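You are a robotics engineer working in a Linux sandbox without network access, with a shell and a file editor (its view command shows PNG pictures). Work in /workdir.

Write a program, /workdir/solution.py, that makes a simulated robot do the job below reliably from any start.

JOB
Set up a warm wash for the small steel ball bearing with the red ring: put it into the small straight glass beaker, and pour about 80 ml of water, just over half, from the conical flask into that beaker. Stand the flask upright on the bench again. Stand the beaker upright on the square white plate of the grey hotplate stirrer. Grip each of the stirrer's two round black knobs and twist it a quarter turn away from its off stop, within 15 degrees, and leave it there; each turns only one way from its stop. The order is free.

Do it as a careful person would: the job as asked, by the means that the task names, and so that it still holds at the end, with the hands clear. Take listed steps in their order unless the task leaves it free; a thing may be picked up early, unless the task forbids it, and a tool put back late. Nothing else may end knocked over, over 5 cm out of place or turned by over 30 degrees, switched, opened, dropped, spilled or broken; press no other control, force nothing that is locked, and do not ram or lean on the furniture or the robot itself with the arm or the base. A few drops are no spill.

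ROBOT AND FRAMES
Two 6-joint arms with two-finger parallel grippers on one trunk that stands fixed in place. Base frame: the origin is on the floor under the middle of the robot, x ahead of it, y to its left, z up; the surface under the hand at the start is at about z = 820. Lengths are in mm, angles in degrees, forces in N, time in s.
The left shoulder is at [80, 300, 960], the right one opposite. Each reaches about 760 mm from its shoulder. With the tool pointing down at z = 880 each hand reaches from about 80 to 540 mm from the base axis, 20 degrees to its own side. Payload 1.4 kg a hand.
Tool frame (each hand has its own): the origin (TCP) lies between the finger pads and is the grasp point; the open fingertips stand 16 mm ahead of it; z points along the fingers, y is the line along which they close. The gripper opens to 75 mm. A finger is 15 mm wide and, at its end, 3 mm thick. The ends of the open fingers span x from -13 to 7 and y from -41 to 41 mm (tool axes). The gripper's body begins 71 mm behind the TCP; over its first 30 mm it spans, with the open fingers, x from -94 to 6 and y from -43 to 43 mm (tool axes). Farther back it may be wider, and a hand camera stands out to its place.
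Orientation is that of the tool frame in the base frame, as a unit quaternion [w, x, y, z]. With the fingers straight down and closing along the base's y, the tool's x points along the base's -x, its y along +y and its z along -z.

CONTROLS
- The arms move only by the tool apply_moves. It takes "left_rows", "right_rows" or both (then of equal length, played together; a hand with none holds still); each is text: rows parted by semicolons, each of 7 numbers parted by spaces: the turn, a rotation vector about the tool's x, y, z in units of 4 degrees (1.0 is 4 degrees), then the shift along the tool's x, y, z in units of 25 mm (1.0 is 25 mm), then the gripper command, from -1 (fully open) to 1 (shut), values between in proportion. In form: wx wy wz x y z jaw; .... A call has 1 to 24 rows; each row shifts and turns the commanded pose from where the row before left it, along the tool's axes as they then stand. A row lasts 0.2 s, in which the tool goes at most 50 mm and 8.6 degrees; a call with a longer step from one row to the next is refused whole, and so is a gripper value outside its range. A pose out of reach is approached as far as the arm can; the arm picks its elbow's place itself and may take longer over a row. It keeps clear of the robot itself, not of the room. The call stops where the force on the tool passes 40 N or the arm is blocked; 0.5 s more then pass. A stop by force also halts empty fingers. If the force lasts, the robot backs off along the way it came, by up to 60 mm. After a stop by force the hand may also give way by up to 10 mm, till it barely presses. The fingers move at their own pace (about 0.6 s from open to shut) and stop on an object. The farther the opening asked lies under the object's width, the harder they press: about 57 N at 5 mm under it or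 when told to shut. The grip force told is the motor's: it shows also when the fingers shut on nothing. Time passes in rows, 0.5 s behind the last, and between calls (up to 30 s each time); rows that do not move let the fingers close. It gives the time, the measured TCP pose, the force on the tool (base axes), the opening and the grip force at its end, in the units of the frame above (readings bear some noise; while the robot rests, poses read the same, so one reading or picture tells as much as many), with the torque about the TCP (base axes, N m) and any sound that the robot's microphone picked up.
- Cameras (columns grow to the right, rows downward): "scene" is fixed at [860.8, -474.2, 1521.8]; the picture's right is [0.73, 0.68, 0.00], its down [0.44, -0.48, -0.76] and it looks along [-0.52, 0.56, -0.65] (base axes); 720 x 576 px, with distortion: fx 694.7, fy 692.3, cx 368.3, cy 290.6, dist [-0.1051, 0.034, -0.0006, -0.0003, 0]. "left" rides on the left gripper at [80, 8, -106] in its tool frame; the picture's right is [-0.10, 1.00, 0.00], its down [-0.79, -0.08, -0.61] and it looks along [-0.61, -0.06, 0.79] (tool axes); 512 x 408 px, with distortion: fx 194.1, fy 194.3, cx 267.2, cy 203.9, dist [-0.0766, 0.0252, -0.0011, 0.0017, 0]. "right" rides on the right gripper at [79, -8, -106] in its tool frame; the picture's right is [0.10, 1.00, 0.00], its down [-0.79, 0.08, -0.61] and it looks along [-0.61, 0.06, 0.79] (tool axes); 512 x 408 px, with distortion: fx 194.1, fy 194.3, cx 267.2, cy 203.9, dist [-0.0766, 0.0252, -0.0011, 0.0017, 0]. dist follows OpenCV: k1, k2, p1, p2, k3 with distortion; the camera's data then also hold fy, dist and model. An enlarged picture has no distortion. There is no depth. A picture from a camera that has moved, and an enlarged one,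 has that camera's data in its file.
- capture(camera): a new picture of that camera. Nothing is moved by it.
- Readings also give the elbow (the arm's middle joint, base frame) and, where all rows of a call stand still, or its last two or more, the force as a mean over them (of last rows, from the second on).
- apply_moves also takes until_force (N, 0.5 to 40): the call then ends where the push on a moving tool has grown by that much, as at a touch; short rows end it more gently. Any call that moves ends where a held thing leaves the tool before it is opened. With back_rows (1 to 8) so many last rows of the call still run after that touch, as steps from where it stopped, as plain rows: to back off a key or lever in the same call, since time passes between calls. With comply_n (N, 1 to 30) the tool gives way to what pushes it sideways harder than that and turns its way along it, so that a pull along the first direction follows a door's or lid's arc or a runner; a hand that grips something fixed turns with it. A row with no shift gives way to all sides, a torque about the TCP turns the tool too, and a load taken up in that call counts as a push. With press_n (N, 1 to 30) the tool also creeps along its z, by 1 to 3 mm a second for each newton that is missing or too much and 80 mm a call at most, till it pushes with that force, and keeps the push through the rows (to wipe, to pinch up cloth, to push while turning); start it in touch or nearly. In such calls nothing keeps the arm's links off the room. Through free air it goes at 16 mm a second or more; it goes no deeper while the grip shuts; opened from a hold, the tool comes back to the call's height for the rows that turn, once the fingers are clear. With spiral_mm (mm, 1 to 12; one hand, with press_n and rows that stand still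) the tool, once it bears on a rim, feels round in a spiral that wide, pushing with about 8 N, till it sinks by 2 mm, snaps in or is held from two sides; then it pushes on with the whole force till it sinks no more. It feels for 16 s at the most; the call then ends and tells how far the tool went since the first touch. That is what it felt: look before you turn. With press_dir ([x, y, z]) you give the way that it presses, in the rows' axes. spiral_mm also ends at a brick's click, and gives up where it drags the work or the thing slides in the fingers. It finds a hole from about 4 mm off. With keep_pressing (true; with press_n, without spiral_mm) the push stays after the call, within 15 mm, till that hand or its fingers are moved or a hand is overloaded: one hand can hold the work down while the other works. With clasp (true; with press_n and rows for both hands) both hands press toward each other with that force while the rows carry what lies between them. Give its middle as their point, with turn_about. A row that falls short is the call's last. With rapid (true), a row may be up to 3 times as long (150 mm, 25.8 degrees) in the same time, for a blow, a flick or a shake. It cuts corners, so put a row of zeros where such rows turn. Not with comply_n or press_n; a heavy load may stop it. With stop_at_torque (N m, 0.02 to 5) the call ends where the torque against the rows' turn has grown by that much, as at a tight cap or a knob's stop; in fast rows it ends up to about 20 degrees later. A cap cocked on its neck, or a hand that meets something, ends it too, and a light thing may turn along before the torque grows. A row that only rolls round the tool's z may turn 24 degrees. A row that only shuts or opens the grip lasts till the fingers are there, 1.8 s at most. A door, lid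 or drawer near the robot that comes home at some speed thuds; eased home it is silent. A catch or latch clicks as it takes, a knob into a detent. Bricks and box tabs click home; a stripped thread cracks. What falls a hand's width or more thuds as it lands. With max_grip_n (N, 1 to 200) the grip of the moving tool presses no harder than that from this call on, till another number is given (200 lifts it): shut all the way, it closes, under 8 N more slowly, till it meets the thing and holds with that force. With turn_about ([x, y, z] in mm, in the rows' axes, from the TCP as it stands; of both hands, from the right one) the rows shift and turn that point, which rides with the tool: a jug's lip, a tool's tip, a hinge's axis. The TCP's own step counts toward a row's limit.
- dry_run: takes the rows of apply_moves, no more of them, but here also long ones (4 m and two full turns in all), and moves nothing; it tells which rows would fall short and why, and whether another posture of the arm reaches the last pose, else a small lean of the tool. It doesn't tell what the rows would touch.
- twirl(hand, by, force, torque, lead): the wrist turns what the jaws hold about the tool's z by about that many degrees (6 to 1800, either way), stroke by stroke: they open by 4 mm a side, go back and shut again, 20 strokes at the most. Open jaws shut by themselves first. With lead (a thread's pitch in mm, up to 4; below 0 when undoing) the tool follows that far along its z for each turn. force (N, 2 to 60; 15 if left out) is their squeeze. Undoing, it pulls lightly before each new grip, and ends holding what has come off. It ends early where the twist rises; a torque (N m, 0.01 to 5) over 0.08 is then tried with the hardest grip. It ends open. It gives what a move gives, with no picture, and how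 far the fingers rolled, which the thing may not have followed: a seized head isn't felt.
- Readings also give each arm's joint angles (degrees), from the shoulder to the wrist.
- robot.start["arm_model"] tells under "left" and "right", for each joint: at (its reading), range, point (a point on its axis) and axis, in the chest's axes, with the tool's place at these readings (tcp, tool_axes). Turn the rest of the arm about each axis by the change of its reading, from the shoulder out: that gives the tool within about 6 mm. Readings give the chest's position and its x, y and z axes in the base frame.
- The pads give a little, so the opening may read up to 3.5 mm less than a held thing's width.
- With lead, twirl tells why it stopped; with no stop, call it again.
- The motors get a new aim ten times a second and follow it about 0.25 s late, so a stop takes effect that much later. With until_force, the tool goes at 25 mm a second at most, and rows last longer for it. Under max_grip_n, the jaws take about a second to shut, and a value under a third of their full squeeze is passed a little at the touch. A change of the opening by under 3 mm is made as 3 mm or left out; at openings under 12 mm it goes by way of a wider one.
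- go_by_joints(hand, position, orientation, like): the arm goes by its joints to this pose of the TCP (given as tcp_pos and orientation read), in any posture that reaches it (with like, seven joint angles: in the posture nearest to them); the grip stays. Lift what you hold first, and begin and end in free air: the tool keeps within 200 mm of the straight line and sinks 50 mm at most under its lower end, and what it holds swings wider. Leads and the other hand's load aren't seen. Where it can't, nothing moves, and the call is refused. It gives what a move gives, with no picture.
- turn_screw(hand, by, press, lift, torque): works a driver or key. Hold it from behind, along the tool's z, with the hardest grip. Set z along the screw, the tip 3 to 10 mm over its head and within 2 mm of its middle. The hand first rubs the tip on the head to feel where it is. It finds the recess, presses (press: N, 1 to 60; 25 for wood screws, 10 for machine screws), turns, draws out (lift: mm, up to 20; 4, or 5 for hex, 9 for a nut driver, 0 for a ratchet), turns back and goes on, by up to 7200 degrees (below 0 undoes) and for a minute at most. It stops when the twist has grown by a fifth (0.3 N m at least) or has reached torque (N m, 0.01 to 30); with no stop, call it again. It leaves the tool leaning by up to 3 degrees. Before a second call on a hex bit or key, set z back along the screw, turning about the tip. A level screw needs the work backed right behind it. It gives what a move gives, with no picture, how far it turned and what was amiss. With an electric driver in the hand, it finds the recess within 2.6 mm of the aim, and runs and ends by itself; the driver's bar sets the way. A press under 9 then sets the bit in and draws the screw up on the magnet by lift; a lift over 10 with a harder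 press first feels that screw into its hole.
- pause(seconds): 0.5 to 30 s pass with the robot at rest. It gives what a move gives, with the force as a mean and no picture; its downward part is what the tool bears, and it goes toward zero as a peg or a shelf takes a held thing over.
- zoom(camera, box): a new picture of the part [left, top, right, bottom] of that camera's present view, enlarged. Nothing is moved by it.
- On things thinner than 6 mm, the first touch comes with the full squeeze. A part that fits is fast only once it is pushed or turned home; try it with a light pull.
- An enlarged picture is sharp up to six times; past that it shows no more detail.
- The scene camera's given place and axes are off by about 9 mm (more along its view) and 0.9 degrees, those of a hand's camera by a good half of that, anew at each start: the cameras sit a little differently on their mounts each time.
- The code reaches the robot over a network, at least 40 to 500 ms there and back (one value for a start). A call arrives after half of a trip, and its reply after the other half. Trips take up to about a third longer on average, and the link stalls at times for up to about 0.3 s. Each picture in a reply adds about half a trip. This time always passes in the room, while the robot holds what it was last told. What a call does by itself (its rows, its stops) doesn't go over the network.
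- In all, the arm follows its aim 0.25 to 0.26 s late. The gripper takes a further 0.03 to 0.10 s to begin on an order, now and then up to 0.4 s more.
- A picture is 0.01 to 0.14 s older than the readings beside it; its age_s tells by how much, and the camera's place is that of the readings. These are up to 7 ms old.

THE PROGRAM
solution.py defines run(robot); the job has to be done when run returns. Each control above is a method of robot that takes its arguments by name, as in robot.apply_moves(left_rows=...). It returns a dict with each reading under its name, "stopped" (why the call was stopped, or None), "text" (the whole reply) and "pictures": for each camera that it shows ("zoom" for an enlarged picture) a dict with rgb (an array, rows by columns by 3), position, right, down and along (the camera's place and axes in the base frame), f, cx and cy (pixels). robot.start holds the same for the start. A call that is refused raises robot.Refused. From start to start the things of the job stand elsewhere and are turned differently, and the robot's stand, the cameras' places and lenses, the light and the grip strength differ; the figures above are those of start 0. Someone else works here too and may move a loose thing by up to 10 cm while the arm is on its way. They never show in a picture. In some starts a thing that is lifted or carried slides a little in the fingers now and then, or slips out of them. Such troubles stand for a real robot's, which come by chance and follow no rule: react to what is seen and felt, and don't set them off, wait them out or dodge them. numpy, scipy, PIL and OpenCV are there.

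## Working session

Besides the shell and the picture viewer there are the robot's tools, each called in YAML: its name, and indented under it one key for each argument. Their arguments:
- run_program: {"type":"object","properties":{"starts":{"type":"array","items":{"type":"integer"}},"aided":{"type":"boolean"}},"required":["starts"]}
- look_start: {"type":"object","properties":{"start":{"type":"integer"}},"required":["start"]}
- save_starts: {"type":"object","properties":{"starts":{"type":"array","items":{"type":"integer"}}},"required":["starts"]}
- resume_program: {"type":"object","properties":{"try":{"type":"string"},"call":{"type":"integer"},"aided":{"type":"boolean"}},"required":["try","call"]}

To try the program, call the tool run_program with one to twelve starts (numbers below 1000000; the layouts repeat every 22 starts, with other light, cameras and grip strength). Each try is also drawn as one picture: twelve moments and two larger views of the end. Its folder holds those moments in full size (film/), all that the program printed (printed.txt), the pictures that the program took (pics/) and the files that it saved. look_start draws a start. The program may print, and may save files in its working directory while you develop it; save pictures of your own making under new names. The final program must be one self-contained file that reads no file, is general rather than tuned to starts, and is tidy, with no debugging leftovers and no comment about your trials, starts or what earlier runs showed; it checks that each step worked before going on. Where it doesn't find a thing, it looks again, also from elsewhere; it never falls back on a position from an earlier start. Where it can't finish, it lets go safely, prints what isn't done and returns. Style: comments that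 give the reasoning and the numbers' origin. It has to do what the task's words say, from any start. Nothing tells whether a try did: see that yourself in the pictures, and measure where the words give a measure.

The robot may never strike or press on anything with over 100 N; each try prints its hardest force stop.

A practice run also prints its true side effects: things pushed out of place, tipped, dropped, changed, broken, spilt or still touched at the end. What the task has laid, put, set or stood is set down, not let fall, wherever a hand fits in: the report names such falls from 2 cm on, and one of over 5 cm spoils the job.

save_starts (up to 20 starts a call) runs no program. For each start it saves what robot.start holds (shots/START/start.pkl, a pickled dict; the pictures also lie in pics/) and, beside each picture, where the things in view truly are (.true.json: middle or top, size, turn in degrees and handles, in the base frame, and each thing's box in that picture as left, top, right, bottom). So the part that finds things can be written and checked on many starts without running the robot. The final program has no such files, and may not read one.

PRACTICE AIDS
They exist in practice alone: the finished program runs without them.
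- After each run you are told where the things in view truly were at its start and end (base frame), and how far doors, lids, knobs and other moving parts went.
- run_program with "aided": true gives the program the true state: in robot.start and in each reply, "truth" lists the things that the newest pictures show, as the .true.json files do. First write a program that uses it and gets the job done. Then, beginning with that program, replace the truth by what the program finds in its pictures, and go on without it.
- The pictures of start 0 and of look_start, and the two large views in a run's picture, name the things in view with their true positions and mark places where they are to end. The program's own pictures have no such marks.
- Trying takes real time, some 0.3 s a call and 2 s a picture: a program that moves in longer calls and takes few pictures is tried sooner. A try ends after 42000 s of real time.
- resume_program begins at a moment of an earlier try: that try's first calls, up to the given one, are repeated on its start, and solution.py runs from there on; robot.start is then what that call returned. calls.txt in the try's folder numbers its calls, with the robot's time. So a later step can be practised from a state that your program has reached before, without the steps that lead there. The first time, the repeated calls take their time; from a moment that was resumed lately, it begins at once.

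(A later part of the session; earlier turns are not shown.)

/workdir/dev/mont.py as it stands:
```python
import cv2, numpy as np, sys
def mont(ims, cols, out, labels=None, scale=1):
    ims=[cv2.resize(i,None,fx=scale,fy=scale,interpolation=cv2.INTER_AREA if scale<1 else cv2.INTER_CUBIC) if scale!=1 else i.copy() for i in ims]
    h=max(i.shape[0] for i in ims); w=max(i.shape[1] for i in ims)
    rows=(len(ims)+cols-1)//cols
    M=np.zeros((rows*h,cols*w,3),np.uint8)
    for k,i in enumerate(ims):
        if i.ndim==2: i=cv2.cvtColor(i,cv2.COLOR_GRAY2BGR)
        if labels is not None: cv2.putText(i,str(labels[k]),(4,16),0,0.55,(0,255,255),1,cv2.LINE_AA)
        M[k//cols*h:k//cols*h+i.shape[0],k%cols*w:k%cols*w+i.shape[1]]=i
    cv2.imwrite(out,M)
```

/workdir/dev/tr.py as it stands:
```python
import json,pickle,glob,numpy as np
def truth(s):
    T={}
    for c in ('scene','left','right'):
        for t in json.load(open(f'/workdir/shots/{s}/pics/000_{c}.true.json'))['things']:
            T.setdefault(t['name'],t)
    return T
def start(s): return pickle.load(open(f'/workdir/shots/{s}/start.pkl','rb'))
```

View /workdir/dev/out/h.png

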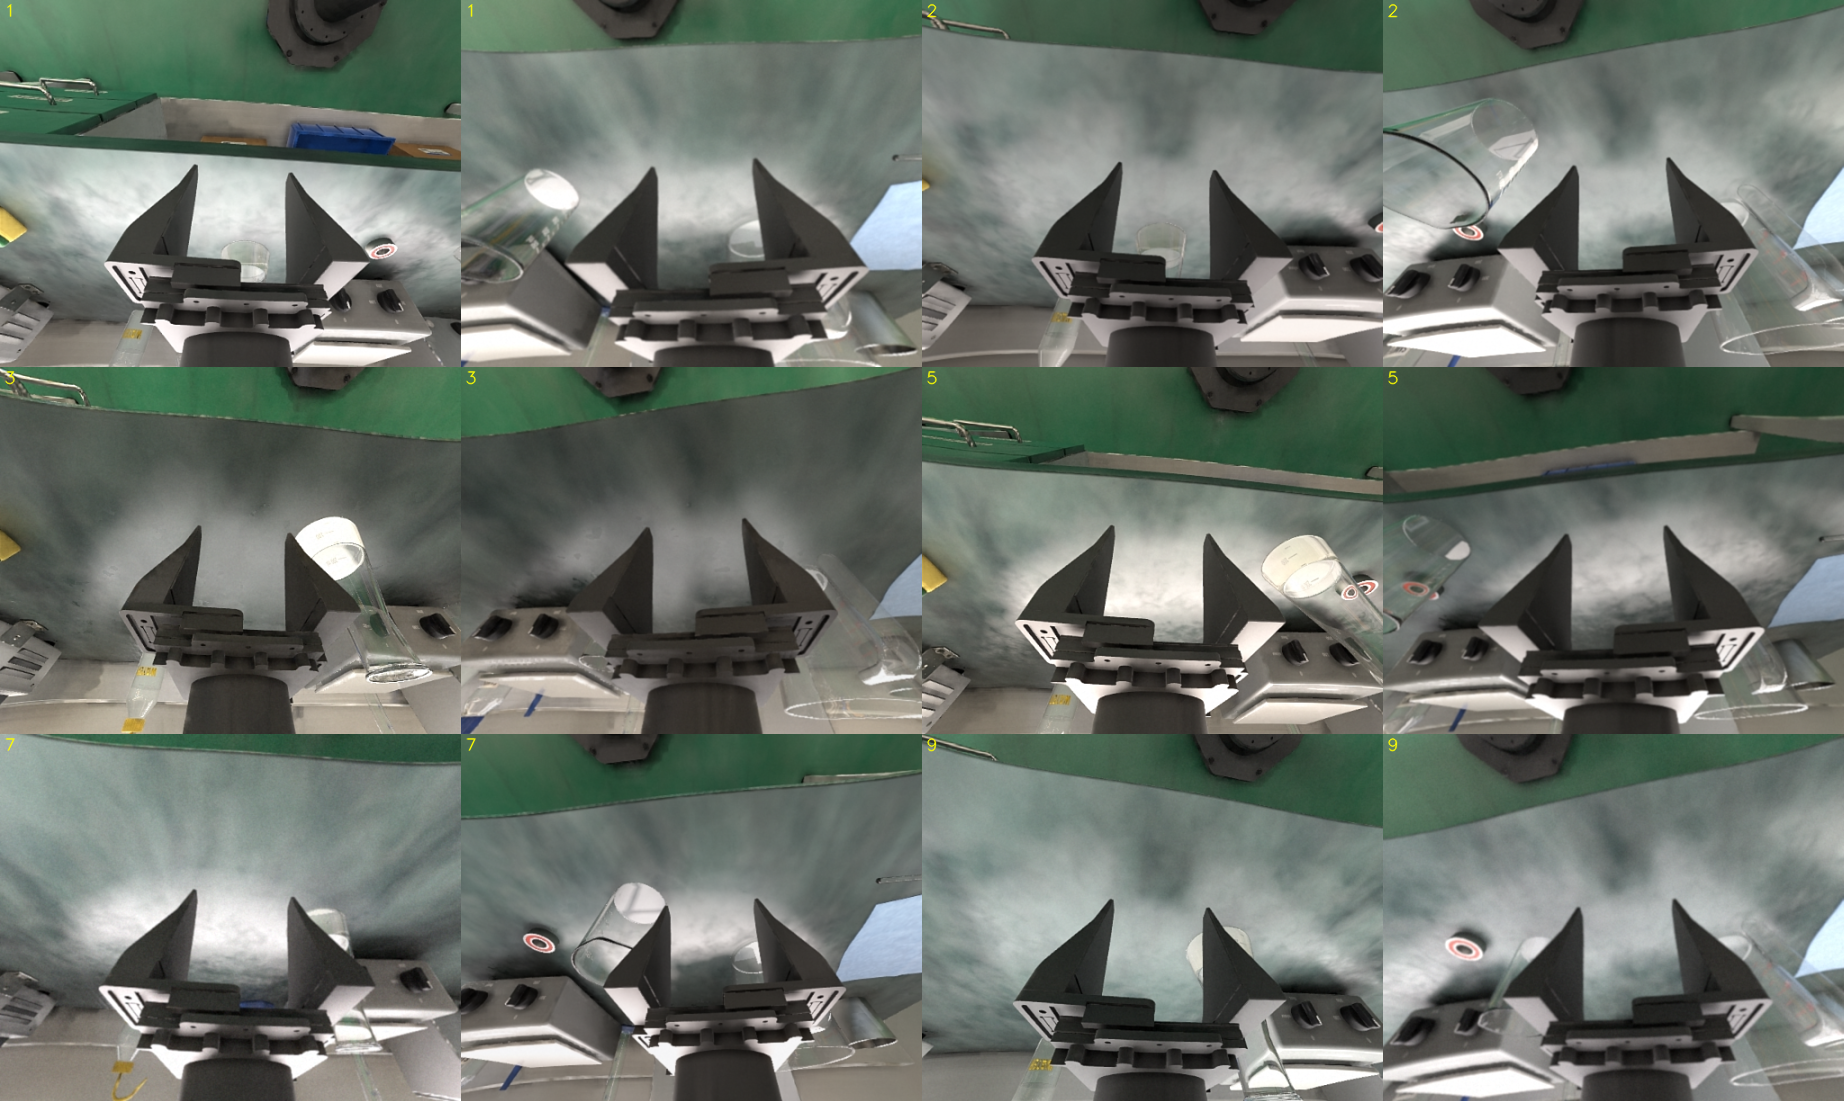

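```bash
cd /workdir/dev && python3 -c "
from tr import *
for s in list(range(22)):
    T=truth(s); d=start(s)
    h=T.get('stirrer plate heat dial'); st=T.get('stirrer plate stir dial')
    print(s,T['plate']['top'],[(x['axis'][0],x['now'],x['shut_open']) if x else None for x in (h,st)], d['pictures']['left']['f'],d['pictures']['left']['position'],d['left_tcp_pos'])
"
cd /workdir && cat > solution.py <<'E'
import numpy as np, cv2
def proj(p,P):
    R=np.array([p['right'],p['down'],p['along']]); q=R@(np.array(P,float)-p['position'])
    x,y=q[0]/q[2],q[1]/q[2]; r=x*x+y*y; d=p['dist']; k=1+d[0]*r+d[1]*r*r
    return p['f']*x*k+p['cx'],p['fy']*y*k+p['cy']
def run(robot):
    s=robot.start; p=s['pictures']['scene']
    T={t['name']:t for t in s['truth']} if isinstance(s['truth'],list) else s['truth']
    print(T)
    def z(P,h):
        u,v=proj(p,P); r=robot.zoom(camera='scene',box=[int(u-h),int(v-h),int(u+h),int(v+h)])
        print([int(u-h),int(v-h),int(u+h),int(v+h)],list(r.keys()),{k:{a:(b.shape if a=='rgb' else b) for a,b in q.items()} for k,q in r['pictures'].items()})
    z(T['water beaker']['centre'],55); z(T['conical flask']['centre'],60); z(T['bearing']['centre'],30)
    z(np.array(s['right_tcp_pos'])+[0,0,70],90)
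    def show(r): print(r['t'],r['right_tcp_pos'],r['right_orientation'],r['right_wrist_force'],r['right_width'],r['stopped'],list(r['pictures']))
    r=robot.apply_moves(right_rows=';'.join(['0 0 0 0 0 -1 -1']*4)); print(r['text']); show(r)
    for i in range(3): show(robot.apply_moves(right_rows='0 0 0 0 0 0 -1'))
    for i in range(3): show(robot.apply_moves(right_rows='0 0 0 0 0.08 0 -1'))
    for i in range(3): show(robot.apply_moves(right_rows='0 0 0 0 0 0.08 -1'))
    r=robot.dry_run(right_rows='0 20 0 0 0 0 -1; 0 0 0 0 0 30 -1'); print(r)
    r=robot.pause(seconds=1); print(r['text'])
    r=robot.capture(camera='right'); print(r['text'])
E
```

```text
0 [711.0, -65.0, 920.0] [(-0.99, 270.0, [270.0, 0.0]), (0.99, 0.0, [0.0, 180.0])] 194.1 [317.8 306.8 993.3] [398.8, 299.2, 887.3]
1 [711.0, -65.0, 920.0] [(-0.99, 270.0, [270.0, 0.0]), (0.99, 0.0, [0.0, 180.0])] 194.1 [317.6 307.6 991.9] [398.6, 299.1, 885.7]
2 [711.0, -15.0, 920.0] [(-0.99, 270.0, [270.0, 0.0]), (0.99, 0.0, [0.0, 180.0])] 194.1 [317.6 306.5 991.6] [398.1, 299.1, 885.2]
3 [711.0, -15.0, 920.0] [(-0.99, 270.0, [270.0, 0.0]), (0.99, 0.0, [0.0, 180.0])] 194.1 [316.7 307.  992.2] [397.0, 299.4, 885.2]
4 [711.0, 35.0, 920.0] [(-0.99, 270.0, [270.0, 0.0]), (0.99, 0.0, [0.0, 180.0])] 194.1 [316.6 307.2 992.1] [396.6, 298.6, 885.5]
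5 [761.0, -15.0, 920.0] [(-0.99, 270.0, [270.0, 0.0]), (0.99, 0.0, [0.0, 180.0])] 194.1 [316.  308.2 994.7] [395.8, 301.1, 887.7]
6 [761.0, 185.0, 920.0] [(-0.99, 270.0, [270.0, 0.0]), (0.99, 0.0, [0.0, 180.0])] 194.1 [225.7 306.7 991.1] [305.7, 297.8, 884.7]
7 [711.0, -65.0, 920.0] [(-0.99, 270.0, [270.0, 0.0]), (0.99, 0.0, [0.0, 180.0])] 194.1 [ 316.   306.9 1000.8] [395.2, 299.4, 893.3]
8 [711.0, -65.0, 920.0] [(-0.99, 270.0, [270.0, 0.0]), (0.99, 0.0, [0.0, 180.0])] 194.1 [ 319.6  308.4 1005.3] [400.2, 301.0, 898.8]
9 [711.0, -15.0, 920.0] [(-0.99, 270.0, [270.0, 0.0]), (0.99, 0.0, [0.0, 180.0])] 194.1 [316.9 306.2 991.2] [396.9, 298.7, 884.4]
10 [761.0, -15.0, 920.0] [(-0.99, 270.0, [270.0, 0.0]), (0.99, 0.0, [0.0, 180.0])] 194.1 [317.3 306.3 992.1] [397.4, 297.9, 885.3]
11 [711.0, -65.0, 920.0] [(-0.99, 270.0, [270.0, 0.0]), (0.99, 0.0, [0.0, 180.0])] 194.1 [316.8 308.2 992.6] [396.5, 301.1, 885.6]
12 [761.0, -15.0, 920.0] [(-0.99, 270.0, [270.0, 0.0]), (0.99, 0.0, [0.0, 180.0])] 194.1 [316.1 306.9 999.7] [395.3, 299.6, 892.2]
13 [711.0, -115.0, 920.0] [(-0.99, 270.0, [270.0, 0.0]), (0.99, 0.0, [0.0, 180.0])] 194.1 [226.7 307.2 991.5] [308.0, 299.5, 885.6]
14 [761.0, -65.0, 920.0] [(-0.99, 270.0, [270.0, 0.0]), (0.99, 0.0, [0.0, 180.0])] 194.1 [317.1 309.7 991.6] [397.4, 302.9, 885.0]
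15 [761.0, -15.0, 920.0] [(-0.99, 270.0, [270.0, 0.0]), (0.99, 0.0, [0.0, 180.0])] 194.1 [317.3 309.4 991.8] [398.0, 302.4, 885.5]
16 [711.0, -65.0, 920.0] [(-0.99, 270.0, [270.0, 0.0]), (0.99, 0.0, [0.0, 180.0])] 194.1 [224.9 307.2 991. ] [304.5, 299.7, 883.9]
17 [761.0, -15.0, 920.0] [(-0.99, 270.0, [270.0, 0.0]), (0.99, 0.0, [0.0, 180.0])] 194.1 [316.5 307.3 993.3] [396.5, 299.9, 886.5]
18 [761.0, -15.0, 920.0] [(-0.99, 270.0, [270.0, 0.0]), (0.99, 0.0, [0.0, 180.0])] 194.1 [318.5 306.4 992.2] [398.2, 299.1, 886.7]
19 [711.0, -65.0, 920.0] [(-0.99, 270.0, [270.0, 0.0]), (0.99, 0.0, [0.0, 180.0])] 194.1 [225.4 307.6 993.1] [305.7, 300.3, 886.5]
20 [711.0, -65.0, 920.0] [(-0.99, 270.0, [270.0, 0.0]), (0.99, 0.0, [0.0, 180.0])] 194.1 [225.  308.8 992.8] [304.9, 302.2, 886.1]
21 [711.0, -65.0, 920.0] [(-0.99, 270.0, [270.0, 0.0]), (0.99, 0.0, [0.0, 180.0])] 194.1 [317.1 307.  992.2] [397.4, 299.8, 885.8]
```

run_program:
  starts: [1]
  aided: true

```text
start 1: the program ran to its end; ended at 16 s after 17 calls; force stops 0; side effects: none; picture: runs/003_start1/film.png
truly, at the start (base frame, mm): bearing middle [462.0, -63.0, 826.0], turned -158.0 degrees; water beaker middle [457.0, 105.0, 867.0], turned 166.0 degrees; conical flask middle [501.0, -284.0, 892.0], turned -127.0 degrees; plate top [711.0, -65.0, 920.0], turned -90.0 degrees; stirrer plate heat dial middle [554.0, -20.0, 870.0], turned to 270.0 degrees (shut 270.0, open 0.0); stirrer plate stir dial middle [554.0, -110.0, 870.0], turned to 0.0 degrees (shut 0.0, open 180.0); measuring jug middle [535.0, 380.0, 892.0], turned 180.0 degrees; ultrasonic bath timer knob middle [731.0, 266.0, 852.0], turned to 0.0 degrees (shut 0.0, open 270.0); stirring rod middle [415.0, 630.0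, 823.0], turned -90.0 degrees; ultrasonic bath power button middle [737.0, 205.0, 846.0], slid to -0.0 (shut 0.0, open 2.0); blue wipe middle [548.0, 648.0, 821.0], its own corners [[646.0, 773.0, 821.0], [430.0, 748.0, 821.0], [454.0, 529.0, 821.0], [670.0, 555.0, 821.0]], 100% lying open; sponge middle [445.0, -700.0, 836.0]; ultrasonic bath middle [827.0, 300.0, 910.0], turned -90.0 degrees; bath lid middle [827.0, 300.0, 1016.0], turned -90.0 degrees
truly, at the end (base frame, mm): bearing middle [462.0, -63.0, 826.0], turned -158.0 degrees; water beaker middle [457.0, 105.0, 867.0], turned 166.0 degrees; conical flask middle [501.0, -284.0, 892.0], turned -127.0 degrees; plate top [711.0, -65.0, 920.0], turned -90.0 degrees; stirrer plate heat dial middle [554.0, -20.0, 870.0], turned to 270.0 degrees (shut 270.0, open 0.0); stirrer plate stir dial middle [554.0, -110.0, 870.0], turned to 0.0 degrees (shut 0.0, open 180.0); measuring jug middle [535.0, 380.0, 892.0], turned 180.0 degrees; ultrasonic bath timer knob middle [731.0, 266.0, 852.0], turned to 0.0 degrees (shut 0.0, open 270.0); stirring rod middle [415.0, 630.0, 823.0], turned -90.0 degrees; ultrasonic bath power button middle [737.0, 205.0, 846.0], slid to -0.0 (shut 0.0, open 2.0); blue wipe middle [548.0, 648.0, 821.0], its own corners [[646.0, 773.0, 821.0], [430.0, 748.0, 821.0], [454.0, 529.0, 821.0], [670.0, 555.0, 821.0]], 100% lying open; ultrasonic bath middle [827.0, 300.0, 910.0], turned -90.0 degrees; bath lid middle [827.0, 300.0, 1016.0], turned -90.0 degrees
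truly, parts that move: stirrer plate heat dial turns from 270 (shut) to 0 (open) degrees: 270 at the start, 270 to 270 on the way, 270 at the end; stirrer plate stir dial turns from 0 (shut) to 180 (open) degrees: 0 at the start, 0 to 0 on the way, 0 at the end; ultrasonic bath timer knob turns from 0 (shut) to 270 (open) degrees: 0 at the start, 0 to 0 on the way, 0 at the end; ultrasonic bath power button slides from 0 (shut) to 2 (open) mm: -0 at the start, -0 to -0 on the way, -0 at the end
'moves': 'turns', 'axis': [-0.99, 0.0, 0.15], 'pivot': [565.0, -20.0, 868.0], 'now': 270.0, 'shut_open': [270.0, 0.0]}, {'name': 'stirrer plate stir dial', 'centre': [554.0, -110.0, 870.0], 'handles': [[555.0, -110.0, 869.0]], 'moves': 'turns', 'axis': [0.99, 0.0, -0.15], 'pivot': [565.0, -110.0, 868.0], 'now': 0.0, 'shut_open': [0.0, 180.0]}, {'name': 'measuring jug', 'centre': [535.0, 380.0, 892.0], 'size': [173.0, 120.0, 145.0], 'yaw': 180.0, 'tilt': 0, 'foot_top_z': [820.0, 965.0], 'handles': [[455.0, 380.0, 900.0]]}, {'name': 'ultrasonic bath timer knob', 'centre': [731.0, 266.0, 852.0], 'handles': [[729.0, 266.0, 852.0]], 'moves': 'turns', 'axis': [1.0, 0.0, 0.0], 'pivot': [739.0, 266.0, 852.0], 'now': 0.0, 'shut_open': [0.0, 270.0]}, {'name': 'stirring rod', 'centre': [415.0, 630.0, 823.0], 'size': [250.0, 7.0, 7.0], 'yaw': -90.0, 'tilt': 0, 'foot_top_z': [820.0, 827.0]}, {'name': 'ultrasonic bath power button', 'centre': [737.0, 205.0, 846.0], 'handles': [[735.0, 205.0, 846.0]], 'moves': 'slides', 'axis': [1.0, 0.0, 0.0], 'now': -0.0, 'shut_open': [0.0, 2.0]}, {'name': 'blue wipe', 'centre': [548.0, 648.0, 821.0], 'corners': [[454.0, 529.0, 821.0], [670.0, 555.0, 821.0], [646.0, 773.0, 821.0], [430.0, 748.0, 821.0]], 'top_z': 823.0, 'own_corners': [[646.0, 773.0, 821.0],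 [430.0, 748.0, 821.0], [454.0, 529.0, 821.0], [670.0, 555.0, 821.0]], 'lies_open': 1.0}, {'name': 'ultrasonic bath', 'centre': [827.0, 300.0, 910.0], 'size': [270.0, 176.0, 180.0], 'yaw': -90.0, 'tilt': 0, 'foot_top_z': [820.0, 1000.0]}, {'name': 'bath lid', 'centre': [827.0, 300.0, 1016.0], 'size': [262.0, 168.0, 31.0], 'yaw': -90.0, 'tilt': 0, 'foot_top_z': [1000.0, 1031.0], 'handles': [[827.0, 300.0, 1026.0]]}], 'pictures': {}}
t: 15.4
left_tcp_pos: [398.6, 299.1, 885.7]
left_orientation: [0.004, 0.002, 1.0, -0.004]
left_wrist_force: [0.4, 0.4, 0.3]
left_mean force: [-0.44, -0.01, -0.17]
left_torque: [-0.02, 0.02, 0.01]
left_width: 75.1
left_finger_force: 0.1
left_joint angles: [-0.1, 26.6, 0.0, 93.2, 59.8, 89.5, -0.3]
left_elbow: [198.1, 299.9, 1196.1]
right_tcp_pos: [306.5, -294.6, 978.7]
right_orientation: [0.0, -0.005, 1.0, -0.003]
right_wrist_force: [2.5, 0.9, 1.3]
right_mean force: [2.7, -0.83, 1.09]
right_torque: [-0.01, 0.06, 0.04]
right_width: 75.1
right_finger_force: 0.0
right_joint angles: [1.3, 4.0, 0.0, 100.7, 75.3, 90.3, 0.7]
right_elbow: [98.9, -299.1, 1223.0]
chest position: [-0.2, 0.1, 959.9]
chest axes: [[1.0, 0.0, 0.0], [0.0, 1.0, 0.0], [0.0, 0.0, 1.0]]
taken
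```

```bash
cd /workdir/runs/003_start1 && ls . pics film && cut -c1-700 printed.txt | sed -n 2,200p | grep -v "^left_\|^chest" | head -60; cat calls.txt | cut -c1-150; cd ../../dev; python3 -c "
from mont import *
import glob
f=sorted(glob.glob('../runs/003_start1/pics/*zoom*.png')); print(f)
mont([cv2.imread(x) for x in f],2,'out/a.png')"
```

```text
.:
calls.txt
film
film.png
pics
printed.txt
solution.py

film:
00_0s.png
01_0s.png
02_6s.png
03_6s.png
04_6s.png
05_6s.png
06_11s.png
07_11s.png
08_11s.png
09_11s.png
10_16s.png
11_16s.png

pics:
000_left.json
000_left.png
000_right.json
000_right.png
000_scene.json
000_scene.png
001_zoom.json
001_zoom.png
002_zoom.json
002_zoom.png
003_zoom.json
003_zoom.png
004_zoom.json
004_zoom.png
019_right.json
019_right.png
[383, 356, 493, 466] ['stopped', 'text', '5.14 times; it has an f, cx and cy of its own', 'truth', 'pictures'] {'zoom': {'position': array([ 774. ,  612.8, 1403.4]), 'right': array([-0.9163,  0.4006,  0.    ]), 'down': array([ 0.2086,  0.4771, -0.8537]), 'along': array([-0.342 , -0.7822, -0.5207]), 'f': 3278.1, 'cx': -2.7, 'cy': -338.0, 'age_s': 0.119, 'rgb': (579, 720, 3)}}
[242, 201, 362, 321] ['stopped', 'text', '4.78 times; it has an f, cx and cy of its own', 'truth', 'pictures'] {'zoom': {'position': array([ 774. ,  612.8, 1403.4]), 'right': array([-0.9163,  0.4006,  0.    ]), 'down': array([ 0.2086,  0.4771, -0.8537]), 'along': array([-0.342 , -0.7822, -0.5207]), 'f': 3044.6, 'cx': 678.4, 'cy': 432.0, 'age_s': 0.085, 'rgb': (579, 720, 3)}}
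[348, 332, 408, 392] ['stopped', 'text', '9.55 times; it has an f, cx and cy of its own', 'truth', 'pictures'] {'zoom': {'position': array([ 774. ,  612.8, 1403.4]), 'right': array([-0.9163,  0.4006,  0.    ]), 'down': array([ 0.2086,  0.4771, -0.8537]), 'along': array([-0.342 , -0.7822, -0.5207]), 'f': 6089.1, 'cx': 267.1, 'cy': -397.2, 'age_s': 0.098, 'rgb': (579, 720, 3)}}
[313, 114, 493, 294] ['stopped', 'text', '3.17 times; it has an f, cx and cy of its own', 'truth', 'pictures'] {'zoom': {'position': array([ 774. ,  612.8, 1403.4]), 'right': array([-0.9163,  0.4006,  0.    ]), 'down': array([ 0.2086,  0.4771, -0.8537]), 'along': array([-0.342 , -0.7822, -0.5207]), 'f': 2019.1, 'cx': 248.4, 'cy': 567.7, 'age_s': 0.068, 'rgb': (579, 720, 3)}}
t: 3.6
right_tcp_pos: [305.4, -300.0, 980.8]
right_orientation: [-0.004, -0.004, 1.0, -0.003]
right_wrist_force: [-0.5, 0.6, -2.2]
right_torque: [0.01, -0.04, 0.03]
right_width: 75.1
right_finger_force: 0.1
right_joint angles: [0.3, 4.0, 0.0, 100.3, 76.0, 90.3, -0.3]
right_elbow: [99.0, -300.0, 1222.9]
right joints allow a turn about the tool's z of: [120.0, -120.0]
3.6 [305.4, -300.0, 980.8] [-0.004, -0.004, 1.0, -0.003] [-0.5, 0.6, -2.2] 75.1 None []
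4.6 [305.5, -300.0, 980.7] [-0.004, -0.004, 1.0, -0.003] [-0.3, 0.3, -1.6] 75.1 None []
5.6 [305.5, -300.0, 980.7] [-0.004, -0.004, 1.0, -0.003] [-0.5, 0.3, -1.8] 75.1 None []
6.7 [305.5, -300.0, 980.7] [-0.004, -0.004, 1.0, -0.003] [-0.4, 0.0, -1.8] 75.1 None []
7.8 [305.6, -298.9, 980.9] [-0.003, -0.005, 1.0, -0.003] [0.9, -1.1, -1.4] 75.1 None []
8.8 [305.9, -297.2, 981.6] [-0.002, -0.005, 1.0, -0.003] [-1.0, -0.9, -1.8] 75.1 None []
9.9 [306.2, -295.1, 981.6] [-0.002, -0.005, 1.0, -0.003] [0.2, -1.3, -1.1] 75.1 None []
11.0 [306.5, -295.3, 981.5] [-0.001, -0.005, 1.0, -0.003] [1.9, -0.8, 0.4] 75.1 None []
12.1 [306.6, -295.0, 980.1] [0.0, -0.005, 1.0, -0.003] [3.2, -0.9, 1.6] 75.1 None []
13.1 [306.5, -294.6, 978.7] [0.0, -0.005, 1.0, -0.003] [2.4, -0.9, 0.9] 75.1 None []
{'stopped': None, 'text': 'right hand would fall short: row 1, 2 (row 1: joint 4 at its end (1 is at the shoulder); short by 2.0 mm and 65.0 degrees; no clear posture reaches the last pose from here)', 'right hand would fall short': 'row 1, 2 (row 1: joint 4 at its end (1 is at the shoulder); short by 2.0 mm and 65.0 degrees; no clear posture reaches the last pose from here)', 'truth': [{'name': 'bearing', 'centre': [462.0, -63.0, 826.0], 'size': [42.0, 42.0, 12.0], 'yaw': -158.0, 'tilt': 0, 'foot_top_z': [820.0, 832.0]}, {'name': 'water beaker', 'centre': [457.0, 105.0, 867.0], 'size': [75.0, 71.0, 95.0], 'yaw': 166.0, 'tilt': 0, 'foot_top_z': [820.0, 915.0]}, {'name': 'conical flask', 'cen
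t: 15.4
right_tcp_pos: [306.5, -294.6, 978.7]
right_orientation: [0.0, -0.005, 1.0, -0.003]
right_wrist_force: [2.5, 0.9, 1.3]
right_mean force: [2.7, -0.83, 1.09]
right_torque: [-0.01, 0.06, 0.04]
right_width: 75.1
right_finger_force: 0.0
right_joint angles: [1.3, 4.0, 0.0, 100.7, 75.3, 90.3, 0.7]
right_elbow: [98.9, -299.1, 1223.0]
taken
1 0.2 s zoom
2 0.7 s zoom
3 1.2 s zoom
4 1.8 s zoom
5 3.6 s apply_moves
6 4.6 s apply_moves
7 5.6 s apply_moves
8 6.7 s apply_moves
9 7.8 s apply_moves
10 8.8 s apply_moves
11 9.9 s apply_moves
12 11.0 s apply_moves
13 12.1 s apply_moves
14 13.1 s apply_moves
15 13.5 s dry_run
16 15.4 s pause
17 15.7 s capture
['../runs/003_start1/pics/001_zoom.png', '../runs/003_start1/pics/002_zoom.png', '../runs/003_start1/pics/003_zoom.png', '../runs/003_start1/pics/004_zoom.png']
```

View /workdir/dev/out/a.png

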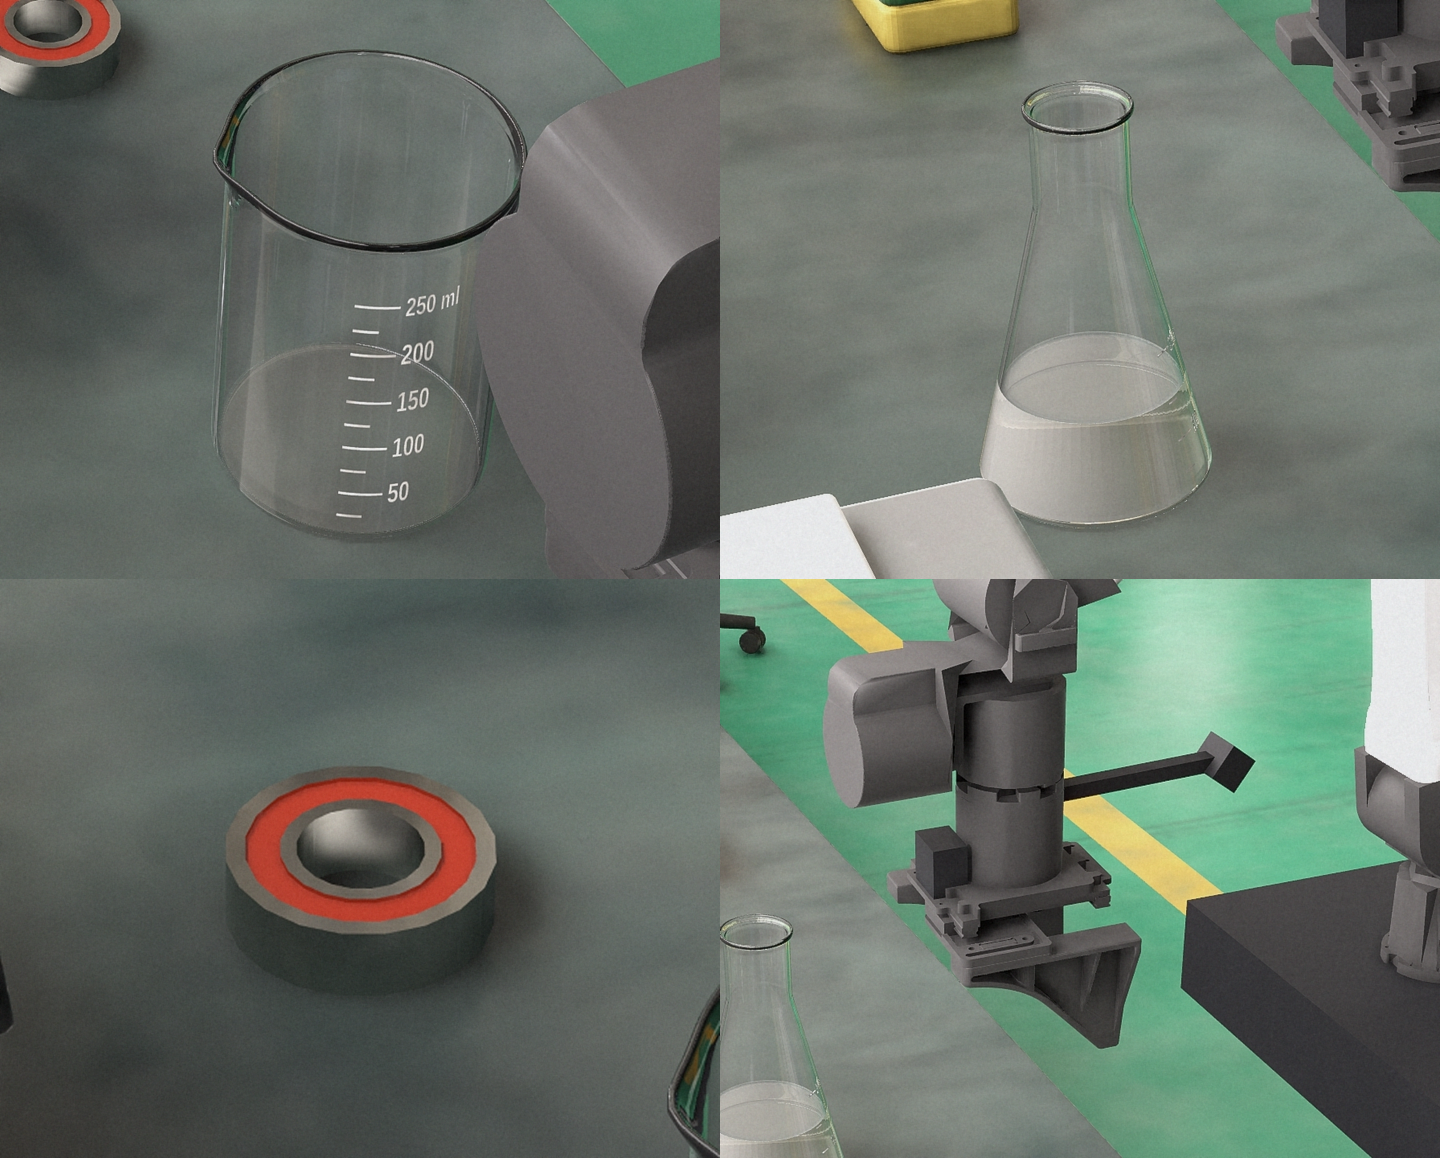

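```bash
cd /workdir/dev && cat > base.py <<'E'
import numpy as np, cv2, pickle
from scipy.spatial.transform import Rotation as Rot
BENCH=820.0
UP=np.array([0,0,1.0])
def unit(v):
    v=np.asarray(v,float); return v/np.linalg.norm(v,axis=-1,keepdims=True)
def rot(v): return Rot.from_rotvec(np.asarray(v,float),degrees=True).as_matrix()
def rotvec(R): return Rot.from_matrix(R).as_rotvec(degrees=True)
def pose(R,p):
    T=np.eye(4); T[:3,:3]=R; T[:3,3]=p; return T
def inv(T): return pose(T[:3,:3].T,-T[:3,:3].T@T[:3,3])
def apply(T,P): return np.asarray(P,float)@T[:3,:3].T+T[:3,3]
def attitude(yaw,pitch,roll=0.0):
    level=np.array([[0,0,1.0],[0,1,0],[-1,0,0]])
    return rot([0,0,yaw])@rot([0,pitch,0])@level@rot([0,0,roll])
def between(A,B,s):
    return pose(A[:3,:3]@rot(s*rotvec(A[:3,:3].T@B[:3,:3])),A[:3,3]+s*(B[:3,3]-A[:3,3]))
def ik(side,T):
    b=np.array([60,300 if side=='left' else -300,960.0]); x,y,z=T[:3,:3].T
    W=T[:3,3]-166.3*z-44*x; psi=np.arctan2(W[1]-b[1],W[0]-b[0])
    u=np.array([np.cos(psi),np.sin(psi),0]); n=np.array([-u[1],u[0],0])
    d=unit(z-n*(z@n)); q5=np.degrees(np.arcsin(z@n)); a5=np.cross(d,n)
    q6=np.degrees(np.arctan2(np.cross(a5,-x)@z,a5@-x))
    P=W-74*d-b; r=P@u-20; h=P[2]; D=np.hypot(r,h); L1,L2=264,252.2
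    if D>L1+L2: return None
    inner=np.degrees(np.arccos((L1*L1+L2*L2-D*D)/(2*L1*L2)))
    up=np.degrees(np.arctan2(h,r)+np.arccos((L1*L1+D*D-L2*L2)/(2*L1*D)))
    fore=up-(180-inner)
    return np.array([np.degrees(psi),90-up,193.8-inner,fore-13.8-np.degrees(np.arctan2(d[2],d@u)),q5,q6])
def feasible(side,T):
    q=ik(side,T)
    return q is not None and -85<q[1]<115 and 22<q[2]<172 and abs(q[3])<85 and abs(q[4])<80 and abs(q[5])<116
class Arm:
    def __init__(s,robot,side):
        s.robot=robot; s.side=side; s.jaw=-1.0; s.read(robot.start)
        if s.grip>3: s.jaw=1.0
    def read(s,r):
        q=r[s.side+'_orientation']; s.T=pose(Rot.from_quat([q[1],q[2],q[3],q[0]]).as_matrix(),r[s.side+'_tcp_pos'])
        s.width=r[s.side+'_width']; s.grip=r[s.side+'_finger_force']; s.force=np.array(r[s.side+'_wrist_force']); s.q=r[s.side+'_joint angles']; s.last=r; s.torque=r[s.side+'_torque']
    def play(s,poses,**kw):
        rows=[];A=s.T
        for B in poses:
            D=inv(A)@B; rows.append(' '.join('%.5f'%v for v in [*(rotvec(D[:3,:3])/4),*(D[:3,3]/25),s.jaw])); A=B
        for i in range(0,len(rows),24):
            r=s.robot.apply_moves(**{s.side+'_rows':';'.join(rows[i:i+24])},**kw); s.read(r)
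            if r['stopped']: print('STOP',r['stopped']); return r['stopped']
    def move(s,*Ts,mm=30,deg=6,**kw):
        P=[];A=s.T
        for B in Ts:
            n=max(1,int(np.ceil(max(np.linalg.norm(B[:3,3]-A[:3,3])/mm,np.linalg.norm(rotvec(A[:3,:3].T@B[:3,:3]))/deg))))
            P+=[between(A,B,(k+1)/n) for k in range(n)]; A=B
        bad=[k for k,T in enumerate(P) if not feasible(s.side,T)]
        if bad: print('infeasible',s.side,bad,len(P),ik(s.side,P[bad[len(bad)//2]]))
        return s.play(P,**kw)
    def err(s,T): return np.r_[s.T[:3,3]-T[:3,3],rotvec(s.T[:3,:3]@T[:3,:3].T)].round(1)
    def setjaw(s,w,**kw):
        s.jaw=float(np.clip(1-2*w/75,-1,1)); return s.play([s.T],**kw)
def truth(r): return {t['name']:t for t in r['truth']}
E
cat > e2.py <<'E'
def run(robot):
    L,R=Arm(robot,'left'),Arm(robot,'right'); T=truth(robot.start); P=np.array(T['plate']['top']); log=[]
    for a in (L,R):
        print(a.q,ik(a.side,a.T))
        sg=1 if a is L else -1
        a.move(pose(a.T[:3,:3],a.T[:3,3]+[0,0,110]),pose(attitude(0,60),[380,sg*320,1060]))
    def shot(a):
        p=robot.capture(camera=a.side)['pictures'][a.side]
        z=robot.zoom(camera=a.side,box=[96,0,416,256])['pictures']['zoom']
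        log.append(dict(side=a.side,T=a.T,q=a.q,pic=p,zoom=z))
    log.append(dict(side='scene',pic=robot.capture(camera='scene')['pictures']['scene']))
    for a in (L,R):
        sg=1 if a is L else -1
        K=P+[-130,0,-40]
        for yaw,pitch,roll,dist in [(-35,50,0,230),(-20,35,0,260),(0,30,0,260),(-55,35,0,260),(-30,35,60,260),(-30,35,-60,260),(-10,45,90,180),(-10,45,-90,180),(-30,50,0,140),(0,25,0,300)]:
            A=attitude(sg*yaw,pitch,sg*roll); G=pose(A,K-dist*A[:,2]+[0,0,20])
            if not feasible(a.side,G): print('skip',yaw,pitch,roll,ik(a.side,G)); continue
            a.move(G); e1=a.err(G); a.move(G); print(a.side,G[:3,3].round(),e1,a.err(G),a.force); shot(a)
        a.move(pose(attitude(0,60),[380,sg*320,1060]))
    pickle.dump((log,T,robot.start['arm_model']),open('log.pkl','wb'))
E
cat base.py e2.py > ../solution.py
```

```text
(no output)
```

run_program:
  starts: [8]
  aided: true

```text
start 8: the program ran to its end; ended at 124 s after 87 calls; force stops 0; side effects: none; picture: runs/004_start8/film.png
truly, at the start (base frame, mm): bearing middle [437.0, 36.0, 826.0], turned -93.0 degrees; water beaker middle [435.0, 140.0, 867.0], turned -50.0 degrees; conical flask middle [470.0, -372.0, 892.0], turned -177.0 degrees; wet bench top top [625.0, -150.0, 820.0], turned -90.0 degrees; plate top [711.0, -65.0, 920.0], turned -90.0 degrees; stirrer plate heat dial middle [554.0, -20.0, 870.0], turned to 270.0 degrees (shut 270.0, open 0.0); stirrer plate stir dial middle [554.0, -110.0, 870.0], turned to 0.0 degrees (shut 0.0, open 180.0); measuring jug middle [535.0, 380.0, 892.0], turned 180.0 degrees; ultrasonic bath timer knob middle [731.0, 266.0, 852.0], turned to 0.0 degrees (shut 0.0, open 270.0); stirring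 rod middle [415.0, 630.0, 823.0], turned -90.0 degrees; ultrasonic bath power button middle [737.0, 205.0, 846.0], slid to -0.0 (shut 0.0, open 2.0); blue wipe middle [548.0, 648.0, 821.0], its own corners [[646.0, 773.0, 821.0], [430.0, 748.0, 821.0], [454.0, 529.0, 821.0], [670.0, 555.0, 821.0]], 100% lying open; sponge middle [445.0, -700.0, 836.0]; ultrasonic bath middle [827.0, 300.0, 910.0], turned -90.0 degrees; bath lid middle [827.0, 300.0, 1016.0], turned -90.0 degrees
truly, at the end (base frame, mm): bearing middle [437.0, 36.0, 826.0], turned -93.0 degrees; water beaker middle [435.0, 140.0, 867.0], turned -50.0 degrees; conical flask middle [470.0, -372.0, 892.0], turned -177.0 degrees; wet bench top top [625.0, -150.0, 820.0], turned -90.0 degrees; plate top [711.0, -65.0, 920.0], turned -90.0 degrees; stirrer plate heat dial middle [554.0, -20.0, 870.0], turned to 270.0 degrees (shut 270.0, open 0.0); stirrer plate stir dial middle [554.0, -110.0, 870.0], turned to 0.0 degrees (shut 0.0, open 180.0); measuring jug middle [535.0, 380.0, 892.0], turned 180.0 degrees; stirring rod middle [415.0, 630.0, 823.0], turned -90.0 degrees; ultrasonic bath timer knob middle [731.0, 266.0, 852.0], turned to 0.0 degrees (shut 0.0, open 270.0); ultrasonic bath power button middle [737.0, 205.0, 846.0], slid to -0.0 (shut 0.0, open 2.0); sponge middle [445.0, -700.0, 836.0]
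truly, parts that move: stirrer plate heat dial turns from 270 (shut) to 0 (open) degrees: 270 at the start, 270 to 270 on the way, 270 at the end; stirrer plate stir dial turns from 0 (shut) to 180 (open) degrees: 0 at the start, 0 to 0 on the way, 0 at the end; ultrasonic bath timer knob turns from 0 (shut) to 270 (open) degrees: 0 at the start, 0 to 0 on the way, 0 at the end; ultrasonic bath power button slides from 0 (shut) to 2 (open) mm: -0 at the start, -0 to -0 on the way, -0 at the end
[0.0, 26.4, 0.0, 90.5, 62.8, 90.3, -0.3] [-8.85771746e-02  2.63393942e+01  9.05786123e+01  6.27375497e+01
  4.57857260e-01  2.56572728e-01]
infeasible left [3] 9 [-0.08857717 26.06906601 65.78295433 87.80353596  0.45785726  0.25657273]
[-0.3, 7.9, 0.0, 118.4, 53.6, 90.4, -0.3] [ -0.31696881   7.95320218 118.41158628  53.51871893  -0.3431341
  -0.31731764]
left [ 460.   20. 1076.] [-2.3  3.4 -0.6 -0.2  0.   0.5] [ 1.3 -1.8  1.7 -0.2 -0.2 -0. ] [-3.8  4.9 -4.1]
left [ 381.    8. 1049.] [ 1.7 -3.3 -1.7  0.5  0.3 -0.8] [-0.2 -0.7 -0.7  0.2 -0.   0.4] [ 2.  -2.   0.2]
left [ 356.  -65. 1030.] [ 0.2  3.6  2.  -0.6 -0.  -0.5] [ 0.2 -0.2  0.4  0.2 -0.   0.4] [-1.5  8.  -3.3]
left [ 459.  109. 1049.] [-2.4  0.6 -0.6 -0.2 -0.3  0.5] [-0.1  0.   1.7  0.2 -0.   0. ] [-5.8  0.2 -4.2]
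left [ 397.   41. 1049.] [ 1.2 -1.5 -1.3 -0.   0.6 -0.1] [ 0.5 -0.5 -3.5  0.   0.2  0.1] [ 4.3 -3.4  3.3]
left [ 397.   41. 1049.] [-1.7 -1.2  1.2  1.  -0.7 -0.5] [ 0.2  1.2  0.1 -0.1  0.1 -0.1] [ 0.3 -1.5  1.6]
left [ 456.  -43. 1027.] [ 1.4  1.8  5.4 -1.5 -0.   0.7] [ 0.4 -0.   4.5 -0.5 -0.3 -0.2] [ 1.2 -0.4  3.2]
left [ 456.  -43. 1027.] [ -0.1  -1.  -12.3   1.7   0.8  -0.3] [-0.1  0.5 -0.1  0.1 -0.3  0.1] [ 4.4 -7.1  2.5]
left [ 503.  -20. 1007.] [-2.7 -1.5 10.2 -0.8 -0.7  0.1] [-1.  -0.4  1.3 -0.1 -0.1 -0.3] [-2.7  1.1 -1.9]
left [ 309.  -65. 1027.] [ 1.6  0.  -4.  -0.1  0.3 -0.5] [ 0.8  1.8 -0.3  0.1  0.2  0.3] [ 0.   4.8 -1.4]
right [ 460. -150. 1076.] [-3.4 -2.8  8.5 -0.3 -1.3 -0.6] [ 1.8  0.9 -0.5  0.  -0.1  0. ] [-2.1 -0.8 -1. ]
right [ 381. -138. 1049.] [ 4.1  0.7 -1.5  0.1  0.   1.1] [ 2.   0.7  0.9  0.1 -0.7 -0.3] [ 2.7 -0.1  1.2]
right [ 356.  -65. 1030.] [-2.9  0.4  0.1 -0.1  0.5  0.1] [-1.5 -1.2  0.6 -0.1  0.3 -0.3] [-2.  -2.4 -1.6]
right [ 459. -239. 1049.] [-0.2  2.4  1.1 -0.3 -0.4 -0.2] [ 1.   0.3  0.2 -0.   0.1 -0.1] [-2.5  2.5 -2.5]
right [ 397. -171. 1049.] [ 1.  -1.7 -0.5  0.7  0.7  0.1] [ 0.4  0.5  0.7 -0.2 -0.4 -0.1] [1.6 0.9 2.4]
right [ 397. -171. 1049.] [-0.8 -0.1 -0.  -0.5 -0.1  0.5] [-0.2 -0.   0.8  0.2 -0.1  0.3] [3.3 0.1 2.3]
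right [ 456.  -87. 1027.] [ 0.9 -0.5  4.8  0.8 -0.5 -0.9] [ 0.4 -1.2  2.   0.1 -0.3 -0.3] [ 0.2 -0.6  2.2]
right [ 456.  -87. 1027.] [-0.7  3.  -9.  -1.3  1.1  1.1] [-0.5  1.8 -0.1 -0.  -0.1 -0. ] [ 3.1  1.5 -0.5]
right [ 503. -110. 1007.] [-1.1 -4.8  4.8  0.9 -0.8 -1. ] [ 1.2 -1.4  0.3 -0.   0.  -0.2] [-3.4 -1.8 -1.8]
right [ 309.  -65. 1027.] [ 0.5  1.  -0.2 -0.2  0.5  1.2] [-0.9 -0.6  0.1  0.3  0.  -0.1] [ 0.8 -0.4  0. ]
```

```bash
cd /workdir/dev; python3 -c "
from mont import *
import pickle
log,T,_=pickle.load(open('../runs/004_start8/log.pkl','rb'))
mont([log[i][k]['rgb'][::-1,::-1,::-1] for i,k in [(2,'pic'),(3,'zoom'),(9,'zoom'),(13,'zoom')]],2,'out/a.png')"
```

```text
(no output)
```

View /workdir/dev/out/a.png

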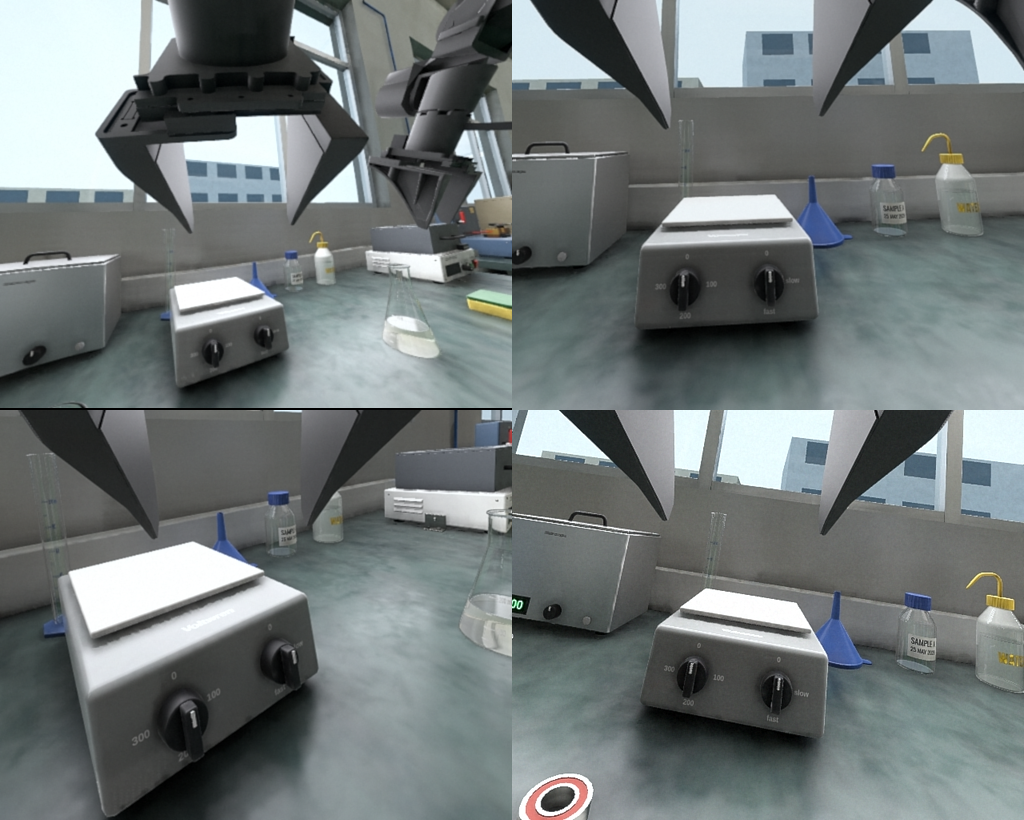

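```bash
cd /workdir/dev; cat > cam.py <<'E'
from base import *
class View:
    def __init__(s,p):
        s.rgb=p['rgb']; R=np.array([p['right'],p['down'],p['along']]).T
        U,_,Vt=np.linalg.svd(R); s.T=pose(U@Vt,p['position'])
        s.f=np.array([p['f'],p.get('fy',p['f'])]); s.c=np.array([p['cx'],p['cy']]); s.dist=np.array(p.get('dist',np.zeros(5)),float)
    def proj(s,P,T=None):
        q=apply(inv(s.T if T is None else T),P); z=np.maximum(q[...,2],1e-3); x,y=q[...,0]/z,q[...,1]/z
        k1,k2,p1,p2,k3=s.dist; r=x*x+y*y; k=1+r*(k1+r*(k2+r*k3))
        return np.stack([x*k+2*p1*x*y+p2*(r+2*x*x),y*k+p1*(r+2*y*y)+2*p2*x*y],-1)*s.f+s.c
    def rays(s,uv):
        K=np.array([[s.f[0],0,s.c[0]],[0,s.f[1],s.c[1]],[0,0,1]])
        n=cv2.undistortPointsIter(np.asarray(uv,float).reshape(-1,1,2),K,s.dist,None,None,(3,30,1e-6)).reshape(-1,2)
        return unit(np.c_[n,np.ones(len(n))])
E
python3 -c "
from mont import *
from cam import *
log,T,_=pickle.load(open('../runs/004_start8/log.pkl','rb'))
ims=[]
for i in [1,3,4,6,7,9,11,13,14,16,17,19]:
    v=View(log[i]['zoom']); im=v.rgb[...,::-1].copy()
    P=[np.array(T['plate']['top'])+[a*82,b*82,0] for a,b in [(1,1),(1,-1),(-1,-1),(-1,1)]]
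    cv2.polylines(im,[v.proj(P).astype(np.int32)],True,(0,0,255))
    for n,k in [('stirrer plate heat dial','pivot'),('stirrer plate stir dial','pivot'),('bearing','centre')]:
        cv2.circle(im,tuple(v.proj(T[n][k]).clip(-9999,9999).astype(int)),3,(0,255,0))
    ims.append(im[::-1,::-1])
mont(ims,4,'out/a.png',scale=0.9)"
```

```text
(no output)
```

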